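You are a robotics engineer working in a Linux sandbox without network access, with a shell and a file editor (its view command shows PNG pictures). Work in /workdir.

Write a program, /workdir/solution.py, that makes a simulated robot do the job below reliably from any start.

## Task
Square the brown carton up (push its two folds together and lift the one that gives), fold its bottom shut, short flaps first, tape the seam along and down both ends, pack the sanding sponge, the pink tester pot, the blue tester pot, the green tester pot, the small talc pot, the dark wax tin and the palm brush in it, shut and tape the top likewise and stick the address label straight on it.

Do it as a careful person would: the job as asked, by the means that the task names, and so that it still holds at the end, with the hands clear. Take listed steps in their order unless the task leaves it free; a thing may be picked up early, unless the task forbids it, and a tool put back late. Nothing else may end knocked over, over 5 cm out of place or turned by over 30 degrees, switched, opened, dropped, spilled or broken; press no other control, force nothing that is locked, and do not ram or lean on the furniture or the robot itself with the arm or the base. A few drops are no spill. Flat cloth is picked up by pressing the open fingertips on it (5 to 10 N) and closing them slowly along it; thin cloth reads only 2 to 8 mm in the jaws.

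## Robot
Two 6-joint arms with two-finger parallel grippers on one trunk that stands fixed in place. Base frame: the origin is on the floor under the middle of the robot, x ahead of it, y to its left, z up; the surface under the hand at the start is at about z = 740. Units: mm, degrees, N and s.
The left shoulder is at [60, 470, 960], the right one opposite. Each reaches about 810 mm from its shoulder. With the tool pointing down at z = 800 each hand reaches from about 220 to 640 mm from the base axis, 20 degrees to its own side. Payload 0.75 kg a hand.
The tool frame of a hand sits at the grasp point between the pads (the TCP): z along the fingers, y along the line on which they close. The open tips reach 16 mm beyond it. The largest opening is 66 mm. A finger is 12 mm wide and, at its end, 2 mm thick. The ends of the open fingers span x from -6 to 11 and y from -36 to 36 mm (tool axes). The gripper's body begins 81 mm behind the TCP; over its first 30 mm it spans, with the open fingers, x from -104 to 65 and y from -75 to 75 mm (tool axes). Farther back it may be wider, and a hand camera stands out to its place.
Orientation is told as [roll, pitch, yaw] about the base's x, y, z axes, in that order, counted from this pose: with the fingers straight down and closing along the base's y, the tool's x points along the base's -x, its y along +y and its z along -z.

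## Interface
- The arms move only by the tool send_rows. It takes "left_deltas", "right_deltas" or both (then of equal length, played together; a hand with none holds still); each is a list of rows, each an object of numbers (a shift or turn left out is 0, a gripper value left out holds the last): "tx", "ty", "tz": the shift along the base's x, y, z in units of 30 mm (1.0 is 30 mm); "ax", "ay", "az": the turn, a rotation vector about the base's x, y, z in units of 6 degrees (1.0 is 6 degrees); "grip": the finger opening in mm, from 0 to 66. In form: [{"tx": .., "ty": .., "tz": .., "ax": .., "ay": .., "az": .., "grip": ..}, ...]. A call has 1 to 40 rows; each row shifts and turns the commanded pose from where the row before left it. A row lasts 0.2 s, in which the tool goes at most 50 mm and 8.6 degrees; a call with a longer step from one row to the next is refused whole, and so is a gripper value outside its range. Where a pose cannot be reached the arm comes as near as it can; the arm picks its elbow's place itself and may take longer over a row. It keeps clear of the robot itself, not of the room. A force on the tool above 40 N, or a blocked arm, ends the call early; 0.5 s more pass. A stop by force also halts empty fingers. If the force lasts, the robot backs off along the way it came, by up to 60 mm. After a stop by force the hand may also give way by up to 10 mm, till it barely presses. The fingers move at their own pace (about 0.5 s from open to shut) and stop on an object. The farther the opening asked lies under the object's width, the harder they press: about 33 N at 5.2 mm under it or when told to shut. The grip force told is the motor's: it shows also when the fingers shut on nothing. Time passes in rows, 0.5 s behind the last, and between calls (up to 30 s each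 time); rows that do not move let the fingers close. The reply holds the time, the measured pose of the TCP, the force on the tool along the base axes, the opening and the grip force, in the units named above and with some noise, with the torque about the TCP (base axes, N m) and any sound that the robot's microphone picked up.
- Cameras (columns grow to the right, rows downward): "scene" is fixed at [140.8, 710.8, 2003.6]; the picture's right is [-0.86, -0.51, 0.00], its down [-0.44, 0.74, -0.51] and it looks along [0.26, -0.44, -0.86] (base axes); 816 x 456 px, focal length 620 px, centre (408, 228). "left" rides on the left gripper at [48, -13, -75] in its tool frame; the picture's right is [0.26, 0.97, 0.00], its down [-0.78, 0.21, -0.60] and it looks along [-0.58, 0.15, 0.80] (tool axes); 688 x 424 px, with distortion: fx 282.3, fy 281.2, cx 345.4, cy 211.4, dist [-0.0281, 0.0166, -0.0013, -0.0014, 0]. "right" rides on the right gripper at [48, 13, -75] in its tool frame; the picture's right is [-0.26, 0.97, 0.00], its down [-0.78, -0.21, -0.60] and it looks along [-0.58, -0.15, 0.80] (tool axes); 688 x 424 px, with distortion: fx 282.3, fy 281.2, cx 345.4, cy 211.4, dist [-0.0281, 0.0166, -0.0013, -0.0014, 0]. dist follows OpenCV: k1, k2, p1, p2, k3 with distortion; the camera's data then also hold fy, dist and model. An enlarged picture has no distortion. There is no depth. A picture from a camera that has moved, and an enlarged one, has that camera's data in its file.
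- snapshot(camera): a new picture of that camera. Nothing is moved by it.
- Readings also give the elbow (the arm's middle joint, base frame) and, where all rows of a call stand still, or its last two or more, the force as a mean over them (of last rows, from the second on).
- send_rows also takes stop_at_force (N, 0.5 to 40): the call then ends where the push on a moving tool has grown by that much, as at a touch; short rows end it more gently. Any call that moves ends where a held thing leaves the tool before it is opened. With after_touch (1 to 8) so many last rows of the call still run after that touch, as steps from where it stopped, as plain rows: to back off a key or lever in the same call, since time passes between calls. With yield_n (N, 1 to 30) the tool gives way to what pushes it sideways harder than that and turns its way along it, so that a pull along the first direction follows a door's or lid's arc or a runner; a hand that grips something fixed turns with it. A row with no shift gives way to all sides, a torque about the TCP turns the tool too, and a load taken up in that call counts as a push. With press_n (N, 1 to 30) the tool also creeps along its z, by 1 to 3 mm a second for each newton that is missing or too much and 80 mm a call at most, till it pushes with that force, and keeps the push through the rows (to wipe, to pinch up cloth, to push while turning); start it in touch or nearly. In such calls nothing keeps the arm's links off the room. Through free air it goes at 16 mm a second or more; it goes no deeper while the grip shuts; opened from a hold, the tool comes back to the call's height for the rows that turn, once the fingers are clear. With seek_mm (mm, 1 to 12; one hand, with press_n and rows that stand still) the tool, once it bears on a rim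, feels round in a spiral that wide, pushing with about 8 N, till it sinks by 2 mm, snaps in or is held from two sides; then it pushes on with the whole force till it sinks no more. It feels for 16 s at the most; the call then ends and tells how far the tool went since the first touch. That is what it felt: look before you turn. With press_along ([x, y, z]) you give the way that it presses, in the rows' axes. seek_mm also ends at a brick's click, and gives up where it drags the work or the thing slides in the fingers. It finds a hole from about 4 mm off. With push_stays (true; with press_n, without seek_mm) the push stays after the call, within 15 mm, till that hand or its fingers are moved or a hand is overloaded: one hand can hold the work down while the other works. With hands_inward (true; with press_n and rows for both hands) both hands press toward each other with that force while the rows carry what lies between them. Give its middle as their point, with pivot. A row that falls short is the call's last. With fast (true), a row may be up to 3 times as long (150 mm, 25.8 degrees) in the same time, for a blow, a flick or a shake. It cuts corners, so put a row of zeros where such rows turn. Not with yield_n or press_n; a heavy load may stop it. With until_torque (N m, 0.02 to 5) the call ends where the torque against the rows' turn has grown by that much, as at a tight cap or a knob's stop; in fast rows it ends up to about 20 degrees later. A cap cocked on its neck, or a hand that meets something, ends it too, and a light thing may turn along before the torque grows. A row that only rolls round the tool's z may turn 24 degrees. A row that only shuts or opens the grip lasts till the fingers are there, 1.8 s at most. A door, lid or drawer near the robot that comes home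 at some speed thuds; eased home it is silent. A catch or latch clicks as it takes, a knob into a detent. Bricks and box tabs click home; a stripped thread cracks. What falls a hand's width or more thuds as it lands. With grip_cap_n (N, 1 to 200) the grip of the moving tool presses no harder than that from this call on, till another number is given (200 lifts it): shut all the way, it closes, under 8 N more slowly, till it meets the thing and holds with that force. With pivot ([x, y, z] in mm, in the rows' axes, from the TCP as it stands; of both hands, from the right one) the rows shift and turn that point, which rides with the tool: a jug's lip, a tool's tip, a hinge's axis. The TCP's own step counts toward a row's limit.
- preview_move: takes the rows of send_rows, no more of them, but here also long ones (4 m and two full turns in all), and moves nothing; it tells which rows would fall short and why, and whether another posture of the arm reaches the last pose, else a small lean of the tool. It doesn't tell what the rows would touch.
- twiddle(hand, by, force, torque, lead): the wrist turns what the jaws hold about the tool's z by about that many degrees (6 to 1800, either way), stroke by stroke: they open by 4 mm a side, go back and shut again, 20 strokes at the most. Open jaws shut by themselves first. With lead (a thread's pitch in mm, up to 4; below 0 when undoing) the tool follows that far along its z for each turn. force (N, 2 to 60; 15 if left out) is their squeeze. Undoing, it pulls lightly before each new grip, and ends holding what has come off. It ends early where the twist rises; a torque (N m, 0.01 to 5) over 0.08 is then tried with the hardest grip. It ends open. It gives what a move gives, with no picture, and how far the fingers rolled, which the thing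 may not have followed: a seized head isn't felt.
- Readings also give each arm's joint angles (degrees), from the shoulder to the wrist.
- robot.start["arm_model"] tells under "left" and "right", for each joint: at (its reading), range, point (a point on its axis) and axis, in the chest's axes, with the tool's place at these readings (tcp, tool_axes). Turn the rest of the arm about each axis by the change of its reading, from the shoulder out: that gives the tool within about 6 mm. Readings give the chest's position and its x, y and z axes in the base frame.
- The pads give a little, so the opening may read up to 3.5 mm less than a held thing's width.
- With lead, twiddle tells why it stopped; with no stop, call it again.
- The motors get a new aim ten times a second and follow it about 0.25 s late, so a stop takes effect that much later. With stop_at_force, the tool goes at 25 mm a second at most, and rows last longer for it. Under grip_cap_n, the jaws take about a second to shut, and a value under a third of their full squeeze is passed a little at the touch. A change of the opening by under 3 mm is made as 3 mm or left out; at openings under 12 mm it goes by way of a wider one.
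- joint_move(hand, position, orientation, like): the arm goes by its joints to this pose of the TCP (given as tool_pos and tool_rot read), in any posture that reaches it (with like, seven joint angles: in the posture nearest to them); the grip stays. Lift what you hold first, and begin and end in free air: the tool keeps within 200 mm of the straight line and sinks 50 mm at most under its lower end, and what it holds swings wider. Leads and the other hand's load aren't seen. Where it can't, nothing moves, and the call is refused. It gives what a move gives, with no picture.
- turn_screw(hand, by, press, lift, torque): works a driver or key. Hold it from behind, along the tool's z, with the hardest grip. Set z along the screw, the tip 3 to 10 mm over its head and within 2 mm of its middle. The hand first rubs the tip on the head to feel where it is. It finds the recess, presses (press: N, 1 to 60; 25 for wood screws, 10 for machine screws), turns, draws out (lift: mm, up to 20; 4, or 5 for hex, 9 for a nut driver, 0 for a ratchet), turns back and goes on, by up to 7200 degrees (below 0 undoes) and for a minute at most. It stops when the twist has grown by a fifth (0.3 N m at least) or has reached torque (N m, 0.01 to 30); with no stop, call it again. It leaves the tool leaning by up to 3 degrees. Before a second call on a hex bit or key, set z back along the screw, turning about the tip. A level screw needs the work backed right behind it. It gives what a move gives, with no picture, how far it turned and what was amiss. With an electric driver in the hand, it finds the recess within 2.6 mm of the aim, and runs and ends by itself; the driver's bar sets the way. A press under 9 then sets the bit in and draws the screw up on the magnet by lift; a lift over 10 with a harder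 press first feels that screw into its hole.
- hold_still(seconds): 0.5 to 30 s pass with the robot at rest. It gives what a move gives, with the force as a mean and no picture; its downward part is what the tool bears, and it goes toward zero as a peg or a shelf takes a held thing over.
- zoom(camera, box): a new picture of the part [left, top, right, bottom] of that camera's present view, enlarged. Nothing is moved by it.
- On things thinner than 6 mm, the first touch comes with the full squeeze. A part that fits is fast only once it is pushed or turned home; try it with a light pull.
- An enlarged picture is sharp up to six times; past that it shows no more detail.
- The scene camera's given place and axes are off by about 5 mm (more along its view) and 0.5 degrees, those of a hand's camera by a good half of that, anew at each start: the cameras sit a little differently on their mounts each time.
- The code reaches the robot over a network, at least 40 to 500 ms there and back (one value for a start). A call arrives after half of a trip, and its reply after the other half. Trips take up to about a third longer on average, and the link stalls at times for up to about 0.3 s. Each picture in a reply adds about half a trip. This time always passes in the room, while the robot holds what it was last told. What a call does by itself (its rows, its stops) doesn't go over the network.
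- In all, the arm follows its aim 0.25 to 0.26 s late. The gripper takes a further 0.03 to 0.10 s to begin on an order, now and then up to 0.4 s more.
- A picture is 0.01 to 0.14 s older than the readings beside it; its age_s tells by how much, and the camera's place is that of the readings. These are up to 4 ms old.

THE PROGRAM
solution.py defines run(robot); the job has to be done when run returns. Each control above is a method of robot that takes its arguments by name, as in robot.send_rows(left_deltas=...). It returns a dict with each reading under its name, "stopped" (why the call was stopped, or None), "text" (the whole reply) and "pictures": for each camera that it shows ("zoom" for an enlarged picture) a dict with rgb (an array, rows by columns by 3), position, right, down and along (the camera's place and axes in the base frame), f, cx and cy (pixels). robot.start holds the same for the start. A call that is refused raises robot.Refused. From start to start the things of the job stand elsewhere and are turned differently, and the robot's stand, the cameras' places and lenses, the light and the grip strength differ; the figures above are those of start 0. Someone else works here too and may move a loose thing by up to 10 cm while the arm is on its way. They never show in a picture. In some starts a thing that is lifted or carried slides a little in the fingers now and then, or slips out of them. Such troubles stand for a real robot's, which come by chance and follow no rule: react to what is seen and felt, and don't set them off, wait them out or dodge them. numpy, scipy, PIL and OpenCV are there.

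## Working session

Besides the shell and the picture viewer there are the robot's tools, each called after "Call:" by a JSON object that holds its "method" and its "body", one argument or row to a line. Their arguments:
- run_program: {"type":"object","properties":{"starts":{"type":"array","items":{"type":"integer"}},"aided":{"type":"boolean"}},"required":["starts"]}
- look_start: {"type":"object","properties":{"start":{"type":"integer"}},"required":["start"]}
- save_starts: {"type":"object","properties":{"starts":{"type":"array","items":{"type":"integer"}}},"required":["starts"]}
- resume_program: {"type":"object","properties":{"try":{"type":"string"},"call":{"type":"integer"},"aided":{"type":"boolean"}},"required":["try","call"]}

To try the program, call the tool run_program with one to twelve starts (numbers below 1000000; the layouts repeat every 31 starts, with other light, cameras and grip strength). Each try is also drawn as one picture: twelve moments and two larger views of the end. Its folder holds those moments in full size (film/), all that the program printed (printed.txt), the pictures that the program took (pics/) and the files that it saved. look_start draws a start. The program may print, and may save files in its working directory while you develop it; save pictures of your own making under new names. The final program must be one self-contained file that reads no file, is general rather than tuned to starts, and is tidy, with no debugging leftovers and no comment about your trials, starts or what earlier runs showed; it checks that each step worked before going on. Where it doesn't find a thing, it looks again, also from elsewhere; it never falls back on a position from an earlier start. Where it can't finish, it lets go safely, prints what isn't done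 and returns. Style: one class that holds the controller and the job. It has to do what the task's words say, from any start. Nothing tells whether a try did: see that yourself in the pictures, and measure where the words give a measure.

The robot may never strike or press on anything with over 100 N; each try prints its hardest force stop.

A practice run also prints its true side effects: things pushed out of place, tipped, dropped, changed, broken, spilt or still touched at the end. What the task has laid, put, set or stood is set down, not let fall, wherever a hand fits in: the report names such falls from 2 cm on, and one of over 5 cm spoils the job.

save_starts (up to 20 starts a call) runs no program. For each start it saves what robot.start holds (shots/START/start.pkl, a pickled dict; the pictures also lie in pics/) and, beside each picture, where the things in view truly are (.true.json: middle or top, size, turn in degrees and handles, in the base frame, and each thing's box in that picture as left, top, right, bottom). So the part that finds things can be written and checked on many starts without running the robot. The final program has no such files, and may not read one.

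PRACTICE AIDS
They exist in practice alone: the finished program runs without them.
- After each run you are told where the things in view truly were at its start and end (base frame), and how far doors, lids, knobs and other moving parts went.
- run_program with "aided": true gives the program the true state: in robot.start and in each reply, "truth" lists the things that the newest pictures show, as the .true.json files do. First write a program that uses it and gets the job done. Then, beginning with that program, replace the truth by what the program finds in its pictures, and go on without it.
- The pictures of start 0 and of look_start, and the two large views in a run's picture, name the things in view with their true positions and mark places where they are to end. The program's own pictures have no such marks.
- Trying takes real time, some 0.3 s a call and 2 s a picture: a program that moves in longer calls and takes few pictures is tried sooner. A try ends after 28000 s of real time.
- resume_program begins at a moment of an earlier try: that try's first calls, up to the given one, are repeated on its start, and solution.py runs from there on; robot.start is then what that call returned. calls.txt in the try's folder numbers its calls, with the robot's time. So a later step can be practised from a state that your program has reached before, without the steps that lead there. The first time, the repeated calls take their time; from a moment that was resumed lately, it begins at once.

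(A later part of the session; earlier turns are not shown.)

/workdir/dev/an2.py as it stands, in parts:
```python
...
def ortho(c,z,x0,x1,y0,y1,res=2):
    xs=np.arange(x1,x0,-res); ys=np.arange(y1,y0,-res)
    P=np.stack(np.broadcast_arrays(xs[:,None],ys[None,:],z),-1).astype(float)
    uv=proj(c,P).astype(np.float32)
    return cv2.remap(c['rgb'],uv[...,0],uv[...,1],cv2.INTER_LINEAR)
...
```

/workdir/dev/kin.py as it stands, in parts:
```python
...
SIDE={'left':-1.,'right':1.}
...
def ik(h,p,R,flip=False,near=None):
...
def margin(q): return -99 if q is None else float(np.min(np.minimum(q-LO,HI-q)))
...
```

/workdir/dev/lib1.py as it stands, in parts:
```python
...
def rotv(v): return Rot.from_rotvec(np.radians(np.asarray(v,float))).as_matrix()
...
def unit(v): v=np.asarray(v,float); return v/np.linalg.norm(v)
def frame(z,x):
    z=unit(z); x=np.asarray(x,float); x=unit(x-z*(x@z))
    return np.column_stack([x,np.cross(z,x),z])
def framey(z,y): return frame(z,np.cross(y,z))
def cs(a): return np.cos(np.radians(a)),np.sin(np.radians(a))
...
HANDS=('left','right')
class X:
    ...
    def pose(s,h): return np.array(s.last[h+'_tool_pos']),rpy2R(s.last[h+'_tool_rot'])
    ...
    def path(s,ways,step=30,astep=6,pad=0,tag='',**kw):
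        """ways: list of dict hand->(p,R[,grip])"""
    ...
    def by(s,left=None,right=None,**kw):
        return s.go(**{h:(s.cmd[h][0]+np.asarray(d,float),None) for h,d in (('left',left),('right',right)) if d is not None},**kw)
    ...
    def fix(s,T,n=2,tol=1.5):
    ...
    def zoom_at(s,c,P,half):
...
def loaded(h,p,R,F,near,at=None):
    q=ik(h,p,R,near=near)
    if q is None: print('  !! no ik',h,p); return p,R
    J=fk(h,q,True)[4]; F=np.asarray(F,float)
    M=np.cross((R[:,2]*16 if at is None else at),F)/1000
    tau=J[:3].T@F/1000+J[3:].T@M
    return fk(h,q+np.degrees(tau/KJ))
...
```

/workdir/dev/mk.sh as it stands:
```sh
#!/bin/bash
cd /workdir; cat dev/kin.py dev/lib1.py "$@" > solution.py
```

View /workdir/tmp/m.png

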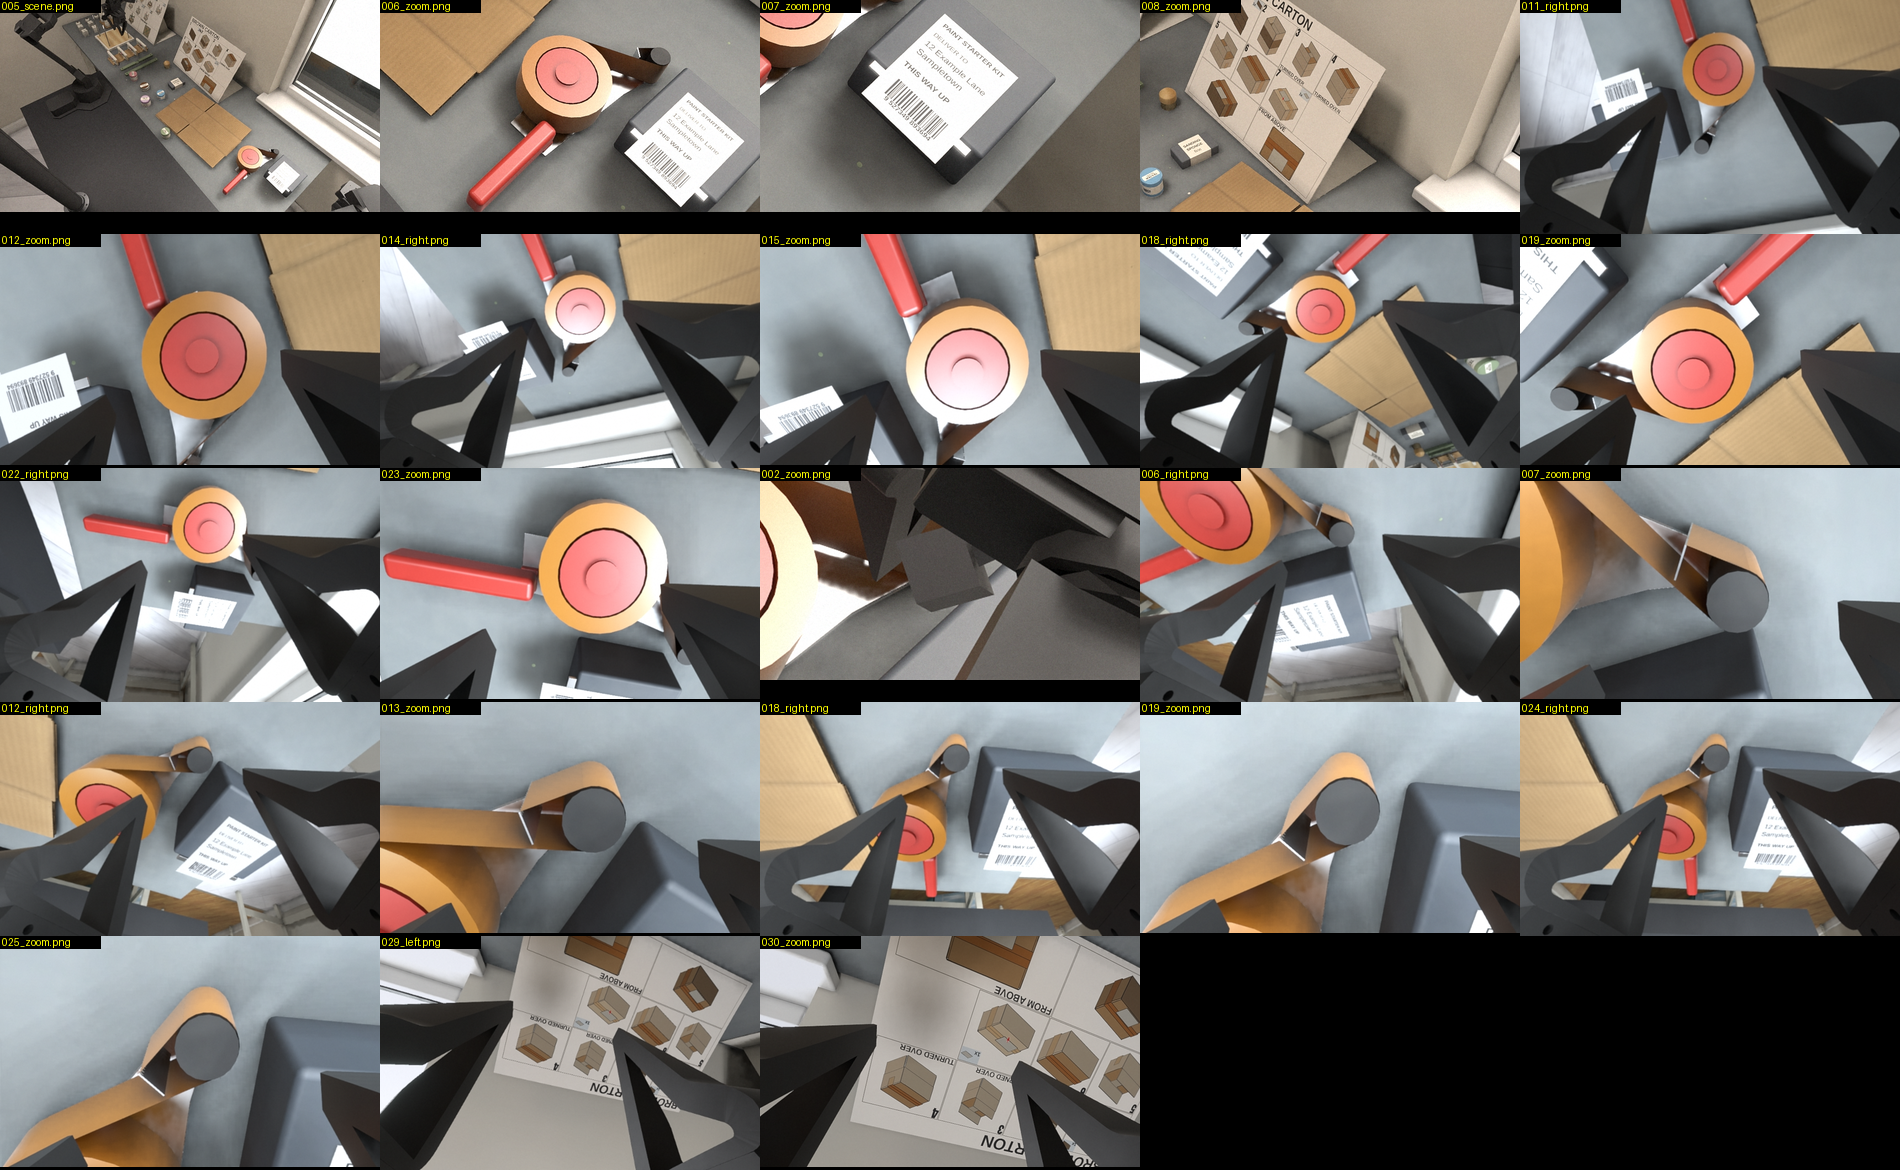

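```bash
cd /workdir; cat runs/003_start3/pics/006_zoom.json; cat > dev/ortho.py <<'EOF'
import sys,json,cv2,numpy as np
sys.path.insert(0,'dev')
from an2 import proj,ortho
def load(f):
    c={k:(np.array(v) if isinstance(v,list) else v) for k,v in json.load(open(f.replace('.png','.json'))).items()}
    c['rgb']=cv2.imread(f)[...,::-1].copy(); return c
def grid(im,x0,x1,y0,y1,res,step=20):
    im=im.copy()
    for x in range(int(np.ceil(x0/step))*step,int(x1),step):
        r=int((x1-x)/res); cv2.line(im,(0,r),(12,r),(255,255,0),1); cv2.putText(im,str(x),(14,r+4),0,0.35,(255,255,0),1)
        for y in range(int(np.ceil(y0/step))*step,int(y1),step): cv2.circle(im,(int((y1-y)/res),r),1,(0,255,255),-1)
    for y in range(int(np.ceil(y0/step))*step,int(y1),step):
        k=int((y1-y)/res); cv2.putText(im,str(y),(k-14,10),0,0.3,(255,255,0),1)
    return im
EOF
python3 - <<'EOF'
import sys; sys.path.insert(0,'/workdir/dev')
from ortho import *
ims=[]
B=(240,600,-370,-190)
for f,z in (('runs/003_start3/pics/006_zoom.png',795),('runs/003_start3/pics/019_zoom.png',795),('runs/004_start3/pics/007_zoom.png',795),('runs/004_start3/pics/013_zoom.png',795)):
    c=load(f); print(c['position'],c['along'])
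    ims.append(grid(ortho(c,float(z),*B,0.4),*B,0.4))
cv2.imwrite('tmp/m.png',np.hstack(ims)[...,::-1])
EOF
```

```text
{"position": [-47.2, -446.8, 1730.3], "right": [0.7797, -0.6262, 0.0], "down": [-0.4871, -0.6064, -0.6285], "along": [0.3936, 0.49, -0.7778], "f": 1799.7, "cx": -64.2, "cy": -229.8, "age_s": 0.044}[ -47.2 -446.8 1730.3] [ 0.3936  0.49   -0.7778]
[ 388.1 -337.1 1021.3] [ 0.3079  0.4951 -0.8125]
[ 558.9 -266.8  939.6] [-0.1416 -0.5887 -0.7959]
[ 588.7 -285.6  939.5] [-0.4902 -0.3671 -0.7905]
```

View /workdir/tmp/m.png

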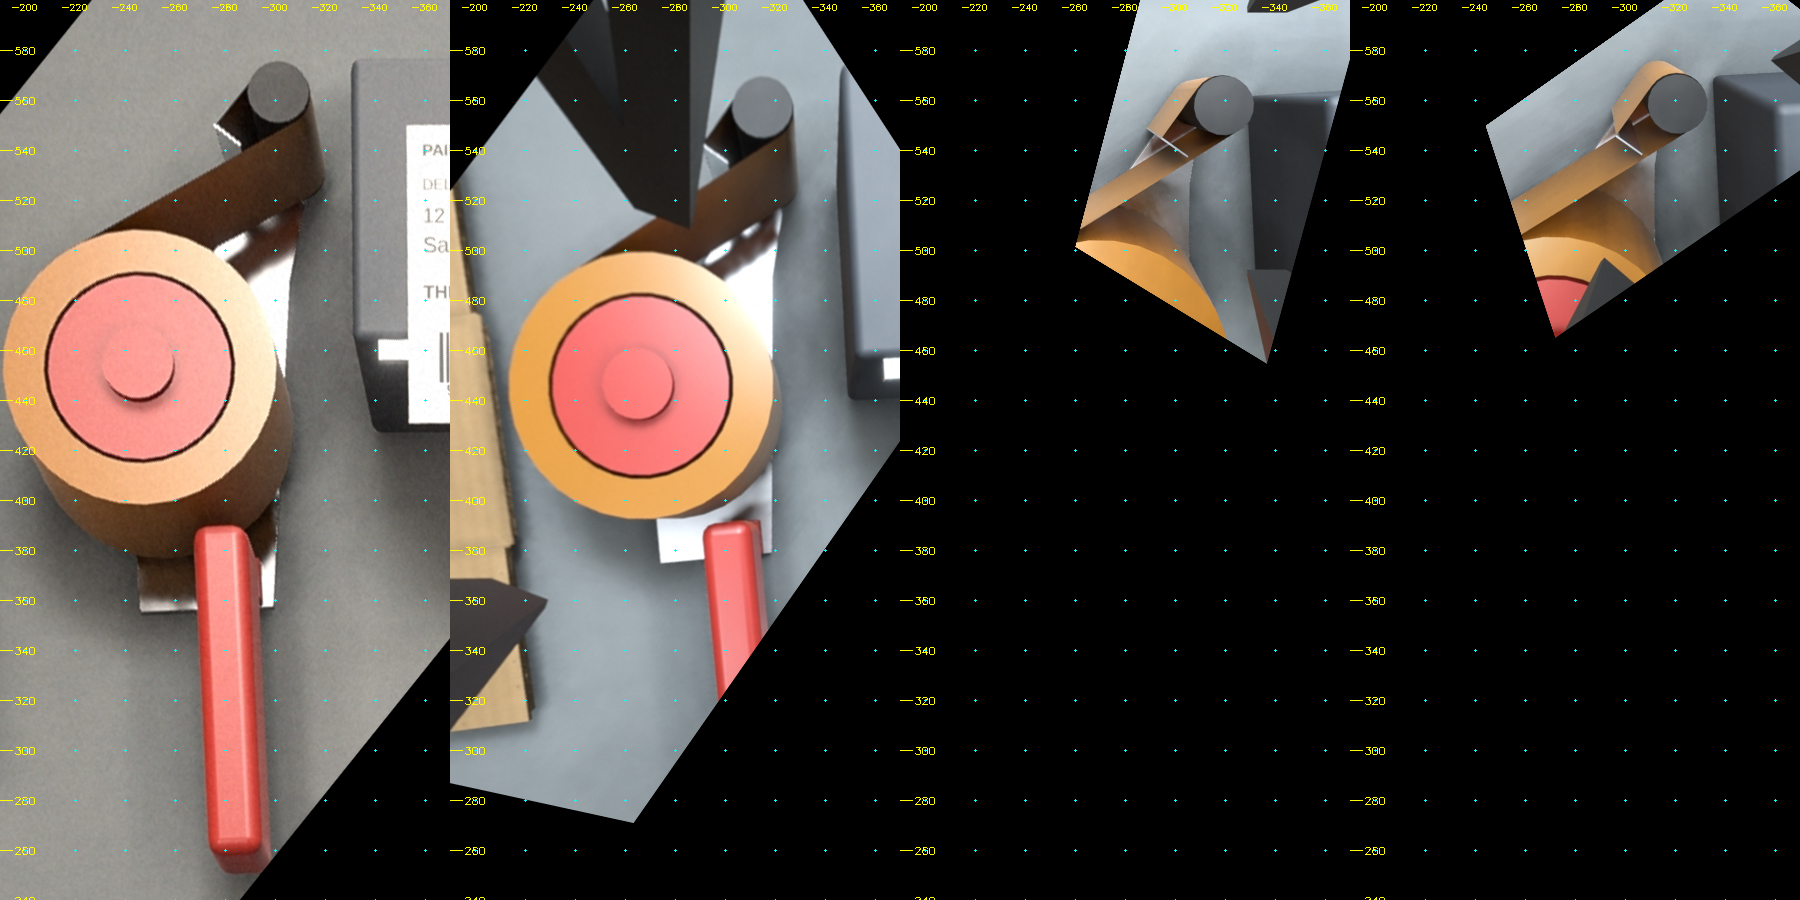

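```bash
cd /workdir; cat >> dev/lib1.py <<'EOF'
def truebox(T):
    """box frame from truth parts: centre, R=[U,V(top),N], theta, flap angles"""
    th=90.
    for k,g in (('left',0),('right',0),('back',1)):
        t=T.get(f'brown carton {k} wall')
        if t: th=180-t['now'] if g else t['now']
    c,s=cs(th); e=np.array([c,0,s]); V=EY; m=e*85
    W={'front':(np.zeros(3),EZ),'back':(e*170,-EZ),'left':(-120*EX+m,np.array([s,0,-c])),'right':(120*EX+m,-np.array([s,0,-c]))}
    A=[];B=[];fl={}
    for k,(p,n) in W.items():
        t=T.get('brown carton' if k=='front' else f'brown carton {k} wall')
        if t: A.append(p-n*1.8-m); B.append(t['centre'])
        for e2,sg in (('bottom',-1),('top',1)):
            t=T.get(f'brown carton {k} {e2} flap')
            if t:
                h=p+V*sg*(55.5 if k in('front','back') else 52); a,b=cs(t['now']); d=V*sg*a+n*b; o=V*sg*b-n*a
                A+=[h+d*42.5+o*1.8-m,h-m]; B+=[t['centre'],t['pivot']]; fl[k[0]+e2[0]]=t['now']
    if len(A)<3: return None
    A=np.array(A);B=np.array(B,float)
    R=Rot.align_vectors(B-B.mean(0),A-A.mean(0))[0].as_matrix(); p=B.mean(0)-R@A.mean(0)
    return p,R,th,fl,np.abs(A@R.T+p-B).max()
def see(x,tag='',P=None,half=260,cam='scene'):
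    if P is None: P=getattr(x,'c',np.array([400,20,850.]))
    x.zoom_at(cam,P,half); b=truebox(x.fresh)
    if b is None: print(' >>',tag,'no box'); return
    p,R,th,fl,e=b; x.c,x.R,x.th=p,R,th
    k=np.argmax(np.abs(R[2])); u=R[:,0]; x.u=unit(u*[1,1,0]); 
    print(' >>',tag,p.round(),'yaw %.0f'%np.degrees(np.arctan2(u[1],u[0])),'up','UVN'[k]+'+-'[int(R[2,k]<0)],'tilt %.0f'%np.degrees(np.arccos(min(1,abs(R[2,k])))),'th',th,' '.join(f'{k}{v:.0f}' for k,v in fl.items()),'(%.0f)'%e if e>3 else '',(x.last.get('stopped') or '')[:70])
def tip(p,R,*g): return (np.asarray(p,float)-R[:,2]*16,R,*g)
def tp(x,h): return x.pose(h)[0]+x.pose(h)[1][:,2]*16
def iks(h,p,R):
    return [np.round(q).astype(int) if q is not None else None for q in (ik(h,p,R),ik(h,p,R,True))]
EOF
cat > dev/L.py <<'EOF'
for _f in ('kin','lib1','sq'): exec(open(f'/workdir/dev/{_f}.py').read())
EOF
python3 - <<'EOF'
exec(open('/workdir/dev/L.py').read())
def hand(s,u,line,e,sg):
    n=-s*u   # pointing at the box
    w=np.cross(line,u)
    a,b=cs(e); return framey(n*a+w*b,sg*line)
for c in ((400,20),(450,15),(345,-90),(385,80)):
  u=np.array([*cs(-85),0]); v=np.cross(EZ,u)
  print(c)
  for h in HANDS:
    s=SIDE[h]
    for sg in (1,-1):
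      out=[]; q=None
      for phi,z in ((0,875),(-45,950),(-90,881)):
        M=rotv(u*phi); R=M@hand(s,u,EZ,28,sg); p=np.array([*c,z])+s*122*u
        q=ik(h,*tip(p,R),near=q); out.append(np.round(q).astype(int) if q is not None else None)
      print(' turn',h,sg,'x_end',R[:,0].round(1),*out)
  for h in HANDS:
    s=SIDE[h]
    for sg in (1,-1):
     for d in (1,-1):
      out=[]; q=None; m=99
      for phi in range(0,181,15):
        M=rotv(u*phi*d); R=M@hand(s,u,v,42*np.cos(np.radians(phi)),sg); p=np.array([*c,860+np.sin(np.radians(phi))**.5*100-44*phi/180])+s*122*u
        q=ik(h,*tip(p,R),near=q); m=min(m,margin(q))
        if phi%90==0: out.append(np.round(q).astype(int) if q is not None else None)
      if c==(400,20) or m<5: print(' flip',h,sg,d,'x_end z %.1f'%R[2,0],*out,round(m))
EOF
```

```text
(400, 20)
 turn left 1 x_end [-0.   0.5 -0.9] [ 35  35 138 158  83  93] [ 31   6 134 127  41 164] [ 24  20 122  94  51 223]
 turn left -1 x_end [ 0.  -0.5  0.9] [ 35  35 138 158  83 -87] [ 31   6 134 127  41 -16] [ 24  20 122  94  51  43]
 turn right 1 x_end [-0.   0.5  0.9] [ 33  37 126 144  76 -80] [ 30  14 121 111  45  -5] [ 26  29 106  82  56  53]
 turn right -1 x_end [ 0.  -0.5 -0.9] [ 33  37 126 144  76 100] [ 30  14 121 111  45 175] [ 26  29 106  82  56 233]
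 flip left 1 1 x_end z 0.7 [  28   19  118   76   40 -117] [  20   27  125  112   78 -244] [  28   26  119   85   39 -309] -134
 flip left 1 -1 x_end z 0.7 [  28   19  118   76   40 -117] [ 20  27 125 112  78 -64] [ 28  26 119  85  39  51] 39
 flip left -1 1 x_end z -0.7 [ 28  19 118  76  40  63] [ 20  27 125 112  78 -64] [  28   26  119   85   39 -129] 40
 flip left -1 -1 x_end z -0.7 [ 28  19 118  76  40  63] [ 20  27 125 112  78 116] [ 28  26 119  85  39 231] -56
 flip right 1 1 x_end z -0.7 [ 30  27 103  65  48  69] [ 23  34 108 104  79 -54] [  30   33  103   71   46 -119] 30
 flip right 1 -1 x_end z -0.7 [ 30  27 103  65  48  69] [ 23  34 108 104  79 126] [ 30  33 103  71  46 241] -66
 flip right -1 1 x_end z 0.7 [  30   27  103   65   48 -111] [  23   34  108  104   79 -234] [  30   33  103   71   46 -299] -124
 flip right -1 -1 x_end z 0.7 [  30   27  103   65   48 -111] [ 23  34 108 104  79 -54] [ 30  33 103  71  46  61] 32
(450, 15)
 turn left 1 x_end [-0.   0.5 -0.9] [ 30  37 129 152  77  97] [ 27  12 125 119  41 171] [ 22  26 111  88  52 230]
 turn left -1 x_end [ 0.  -0.5  0.9] [ 30  37 129 152  77 -83] [ 27  12 125 119  41  -9] [ 22  26 111  88  52  50]
 turn right 1 x_end [-0.   0.5  0.9] [ 28  40 117 138  72 -75] [ 26  20 111 103  47   2] [23 35 95 77 60 59]
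 turn right -1 x_end [ 0.  -0.5 -0.9] [ 28  40 117 138  72 105] [ 26  20 111 103  47 182] [ 23  35  95  77  60 239]
 flip left 1 1 x_end z 0.7 [  25   25  107   69   43 -111] [  18   32  114  109   77 -237] [  25   31  107   76   41 -300] -125
 flip left -1 -1 x_end z -0.7 [ 25  25 107  69  43  69] [ 18  32 114 109  77 123] [ 25  31 107  76  41 240] -65
 flip right 1 -1 x_end z -0.7 [26 34 91 60 53 73] [ 19  39  97 101  80 133] [ 26  39  92  64  50 247] -72
 flip right -1 1 x_end z 0.7 [  26   34   91   60   53 -107] [  19   39   97  101   80 -227] [  26   39   92   64   50 -293] -118
(345, -90)
 turn left 1 x_end [-0.   0.5 -0.9] [  59   37  129 -178   76   90] [  54   11  127 -200   30  146] [  44   22  119 -249   38  222]
 turn left -1 x_end [ 0.  -0.5  0.9] [  59   37  129 -178   76  -90] [  54   11  127 -200   30  -34] [  44   22  119 -249   38   42]
 turn right 1 x_end [-0.   0.5  0.9] [ 16  34 146 129  90 -90] [ 14   1 141 102  56  -9] [ 12  18 127  79  63  40]
 turn right -1 x_end [ 0.  -0.5 -0.9] [ 16  34 146 129  90  90] [ 14   1 141 102  56 171] [ 12  18 127  79  63 220]
 flip left 1 1 x_end z 0.7 [  47   22  113   82   28 -109] [  41   27  123  132   69 -249] [  47   28  113   95   27 -304] -129
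 flip left -1 -1 x_end z -0.7 [ 47  22 113  82  28  71] [ 41  27 123 132  69 111] [ 47  28 113  95  27 236] -61
 flip right 1 -1 x_end z -0.7 [ 18  15 126  67  52  53] [  8  25 128  93  89 117] [ 18  22 126  74  49 223] -48
 flip right -1 1 x_end z 0.7 [  18   15  126   67   52 -127] [   8   25  128   93   89 -243] [  18   22  126   74   49 -317] -142
(385, 80)
 turn left 1 x_end [-0.   0.5 -0.9] [ 24  34 146 147  90  90] [ 21   0 143 117  47 166] [ 15  16 130  89  56 219]
 turn left -1 x_end [ 0.  -0.5  0.9] [ 24  34 146 147  90 -90] [ 21   0 143 117  47 -14] [ 15  16 130  89  56  39]
 turn right 1 x_end [-0.   0.5  0.9] [ 42  39 120 154  71 -81] [ 40  17 116 119  38  -6] [ 34  31 102  86  51  56]
 turn right -1 x_end [ 0.  -0.5 -0.9] [ 42  39 120 154  71  99] [ 40  17 116 119  38 174] [ 34  31 102  86  51 236]
 flip left 1 1 x_end z 0.7 [  20   14  127   75   44 -125] [  10   24  132  104   84 -246] [  20   21  128   84   43 -316] -141
 flip left -1 -1 x_end z -0.7 [ 20  14 127  75  44  55] [ 10  24 132 104  84 114] [ 20  21 128  84  43 224] -49
 flip right 1 -1 x_end z -0.7 [38 30 97 66 43 76] [ 31  36 105 111  74 127] [ 38  36  98  72  41 247] -72
 flip right -1 1 x_end z 0.7 [  38   30   97   66   43 -104] [  31   36  105  111   74 -233] [  38   36   98   72   41 -293] -118
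```

```bash
cd /workdir; cat > dev/ops.py <<'EOF'
def hand(s,u,line,e,sg):
    a,b=cs(e); return framey(-s*u*a+np.cross(line,u)*b,sg*line)
def squeeze(x,T,F):
    """T: hand->(tip point,R)"""
    d=unit(T['right'][0]-T['left'][0])
    return {h:loaded(h,*tip(*T[h]),-SIDE[h]*d*F,x.q(h)) for h in HANDS}
def stand(x,goal,yaw):
    c,u=x.c.copy(),x.u; c[2]=827
    def T(c,u,phi,out,up=0):
        M=rotv(u*phi)
        return {h:(c+M@(EZ*45)+SIDE[h]*(124+out)*u+EZ*up,M@hand(SIDE[h],u,EZ,22,SIDE[h])) for h in HANDS}
    tt=lambda D,*g:{h:tip(*D[h],*g) for h in HANDS}
    x.path([{h:(x.cmd[h][0]+[0,-SIDE[h]*40,100],None) for h in HANDS}])
    x.path([tt(T(c,u,0,60,110),44),tt(T(c,u,0,25))],astep=8)
    x.fix(tt(T(c,u,0,22)))
    x.path([squeeze(x,T(c,u,0,0),0),squeeze(x,T(c,u,0,0),7)],step=8,pad=2); see(x,'pinched')
    print('d',np.linalg.norm(tp(x,'left')-tp(x,'right')))
    y0=np.degrees(np.arctan2(u[1],u[0])); W=[]
    for k,(phi,z) in enumerate(((0,850),(-15,885),(-30,910),(-45,922),(-60,922),(-75,915),(-90,900))):
        f=k/6; cc=c*(1-f)+np.array([*goal,0])*f; cc[2]=z; uu=np.array([*cs(y0*(1-f)+yaw*f),0])
        W.append(squeeze(x,T(cc,uu,phi,0),7))
    x.path(W,step=15,astep=5); see(x,'turned')
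    cc[2]=876; x.path([squeeze(x,T(cc,uu,-90,0),7)],step=6,pad=2); see(x,'down')
    x.path([tt(T(cc,uu,-90,0)),tt(T(cc,uu,-90,30))],step=8); see(x,'free')
def shorts(x,H,end=140):
    c,u=x.c.copy(),x.u; c[2]=H-3.5
    def T(a,tilt,out=0,r=62):
        ca,sa=cs(a); D={}
        for h in HANDS:
            s=SIDE[h]; p=c+s*u*(120-r*sa+4*ca+out)+EZ*(r*ca+4*sa); ct,st=cs(tilt)
            D[h]=tip(p,frame(-EZ*ct-s*u*st,s*u),0)
        return D
    x.path([T(0,55,50)],astep=8); x.fix({h:t[:2] for h,t in T(0,55,22).items()})
    x.path([T(a,t) for a,t in ((0,55),(20,52),(40,48),(60,44),(75,40),(90,36))],step=10,pad=2); see(x,'90')
    x.path([T(a,t) for a,t in ((105,31),(120,26),(end,22))],step=10,pad=4); see(x,'over')
    print(x.last['left_contact_force'],x.last['right_contact_force'])
    x.path([T(a,t) for a,t in ((120,26),(100,31),(70,35))],step=10)
    x.by(left=-u*90+EZ*70,right=u*90+EZ*70); see(x,'rest')
EOF
cat > dev/e.py <<'EOF'
def run(robot):
    x=X(robot); x.verbose=False
    see(x,'start')
    stand(x,(410,10),-85)
    shorts(x,936.5)
EOF
dev/mk.sh dev/sq.py dev/ops.py dev/e.py; tail -2 runs/021_start9/calls.txt
```

```text
56 65.4 s send_rows
57 65.5 s zoom
```

Call:
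{"method": "resume_program", "body": {
  "try": "021_start9",
  "call": 57,
  "aided": true
}}

```text
start 9: the program ran to its end; ended at 106 s after 23 calls; force stops 1, the hardest at 40 N; side effects: none; picture: runs/022_start9/film.png
truly, at the start (base frame, mm): brown carton middle [427.0, 141.0, 742.0], turned -87.0 degrees; sanding sponge middle [427.0, 377.0, 752.0], turned 69.0 degrees; brown carton inside top [377.0, 139.0, 828.0], turned -87.0 degrees; pink tester pot middle [332.0, 340.0, 762.0], turned -96.0 degrees; blue tester pot middle [435.0, 478.0, 762.0], turned 137.0 degrees; green tester pot middle [331.0, 558.0, 762.0], turned 155.0 degrees; small talc pot middle [517.0, 519.0, 762.0], turned -69.0 degrees; dark wax tin middle [302.0, 414.0, 753.0], turned -56.0 degrees; palm brush middle [270.0, 278.0, 761.0], turned 70.0 degrees; address label middle [518.0, -369.0, 815.0], turned -87.0 degrees; brown carton back bottom flap middle [337.0, -34.0, 752.0], turned to 0.0 degrees (shut 90.0, open 0.0); brown carton front bottom flap middle [328.0, 136.0, 742.0], turned to 0.0 degrees (shut 90.0, open 0.0); brown carton left bottom flap middle [330.0, 171.0, 749.0], turned to 0.0 degrees (shut 90.0, open 0.0); brown carton back wall middle [436.0, -28.0, 752.0], turned to 178.0 degrees (shut 90.0, open 0.0); brown carton left wall middle [425.0, 176.0, 749.0], turned to 2.0 degrees (shut 90.0, open 0.0); brown carton back top flap middle [534.0, -23.0, 752.0], turned to 0.0 degrees (shut 90.0, open 0.0)
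truly, at the end (base frame, mm): brown carton middle [365.0, 131.0, 742.0], turned -62.0 degrees; sanding sponge middle [427.0, 377.0, 752.0], turned 69.0 degrees; brown carton inside top [322.0, 108.0, 828.0], turned -62.0 degrees; pink tester pot middle [332.0, 340.0, 762.0], turned -96.0 degrees; blue tester pot middle [435.0, 478.0, 762.0], turned 137.0 degrees; green tester pot middle [331.0, 558.0, 762.0], turned 155.0 degrees; small talc pot middle [517.0, 519.0, 762.0], turned -69.0 degrees; dark wax tin middle [302.0, 414.0, 753.0], turned -56.0 degrees; palm brush middle [270.0, 278.0, 761.0], turned 70.0 degrees; brown carton left top flap middle [417.0, 235.0, 810.0], turned to -0.2 degrees (shut 90.0, open 0.0); brown carton left wall middle [334.0, 190.0, 810.0], turned to 49.9 degrees (shut 90.0, open 0.0); brown carton back wall middle [417.0, 35.0, 876.0], turned to 130.1 degrees (shut 90.0, open 0.0); brown carton left bottom flap middle [250.0, 145.0, 810.0], turned to 0.0 degrees (shut 90.0, open 0.0); brown carton back bottom flap middle [330.0, -12.0, 876.0], turned to 0.1 degrees (shut 90.0, open 0.0); brown carton right wall middle [449.0, -24.0, 808.0], turned to 49.9 degrees (shut 90.0, open 0.0); brown carton back top flap middle [504.0, 82.0, 876.0], turned to 0.2 degrees (shut 90.0, open 0.0)
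truly, parts that move: brown carton back bottom flap turns from 90 (shut) to 0 (open) degrees: 0 at the start, 0 to 0.1 on the way, 0.1 at the end; brown carton front bottom flap turns from 90 (shut) to 0 (open) degrees: 0 at the start, 0 to 1.1 on the way, 1.1 at the end; brown carton left bottom flap turns from 90 (shut) to 0 (open) degrees: 0 at the start, 0 to 0 on the way, 0 at the end; brown carton back wall turns from 90 (shut) to 0 (open) degrees: 178 at the start, 45 to 178 on the way, 130.1 at the end; brown carton left wall turns from 90 (shut) to 0 (open) degrees: 2 at the start, 2 to 135.1 on the way, 49.9 at the end; brown carton back top flap turns from 90 (shut) to 0 (open) degrees: 0 at the start, 0 to 0.2 on the way, 0.2 at the end; brown carton right wall turns from 90 (shut) to 0 (open) degrees: 48.8 at the start, 45.3 to 135 on the way, 49.9 at the end; brown carton right bottom flap turns from 90 (shut) to 0 (open) degrees: -0 at the start, -0.6 to -0 on the way, -0.6 at the end
 >> start [424.  20. 829.] yaw -80 up N+ tilt 0 th 87.9 fb1 lb0 lt0 rb-1  
 >> pinched [434.   9. 829.] yaw -79 up N+ tilt 0 th 87.6 lb0 lt0 rb-1 rt-0  
d 270.0814029964919
 >> turned [403.  24. 818.] yaw -74 up N+ tilt 0 th 60.7 bb0 bt0 lt-0 rb-1  
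 >> down [403.  30. 810.] yaw -73 up N+ tilt 0 th 50.900000000000006 bt0 lt0 rb-1  
 >> free [412.  76. 804.] yaw -70 up N+ tilt 0 th 45.30000000000001 ft1 lt0  
  !! IK right 12 [ 474.  -121.7  954.2] [ 23.5  29.2  84.5  59.6  63.5 181.5]
  !! IK right 0 [ 476.8  -95.  1008.6] [ 24.9  36.7  61.6  56.3  81.9 271.5]
  !! IK left 0 [ 315.3  254.1 1060.2] [  13.8  -27.5  139.9   77.7   49.6 -176.7]
  !! IK right 0 [ 472.4  -42.4 1065.9] [ 28.5  39.4  51.4  64.9  81.  354.6]
  !! IK left 9 [ 318.4  235.9 1065.5] [ 17.8 -25.6 138.1  79.9  47.  175.4]
 >> 90 [402.  78. 803.] yaw -66 up N+ tilt 0 th 44.099999999999994 ft1 bt0 lt-0  stopped in row 25 (right hand): the force on the tool passed its limit
 >> over [391.  83. 810.] yaw -62 up N+ tilt 0 th 49.900000000000006 bb0 bt0 lt-0  
[0.9, 1.1, 2.5] [1.1, -0.1, 3.0]
 >> rest [391.  83. 809.] yaw -62 up N+ tilt 0 th 49.900000000000006 bb0 lb0 lt-0
```

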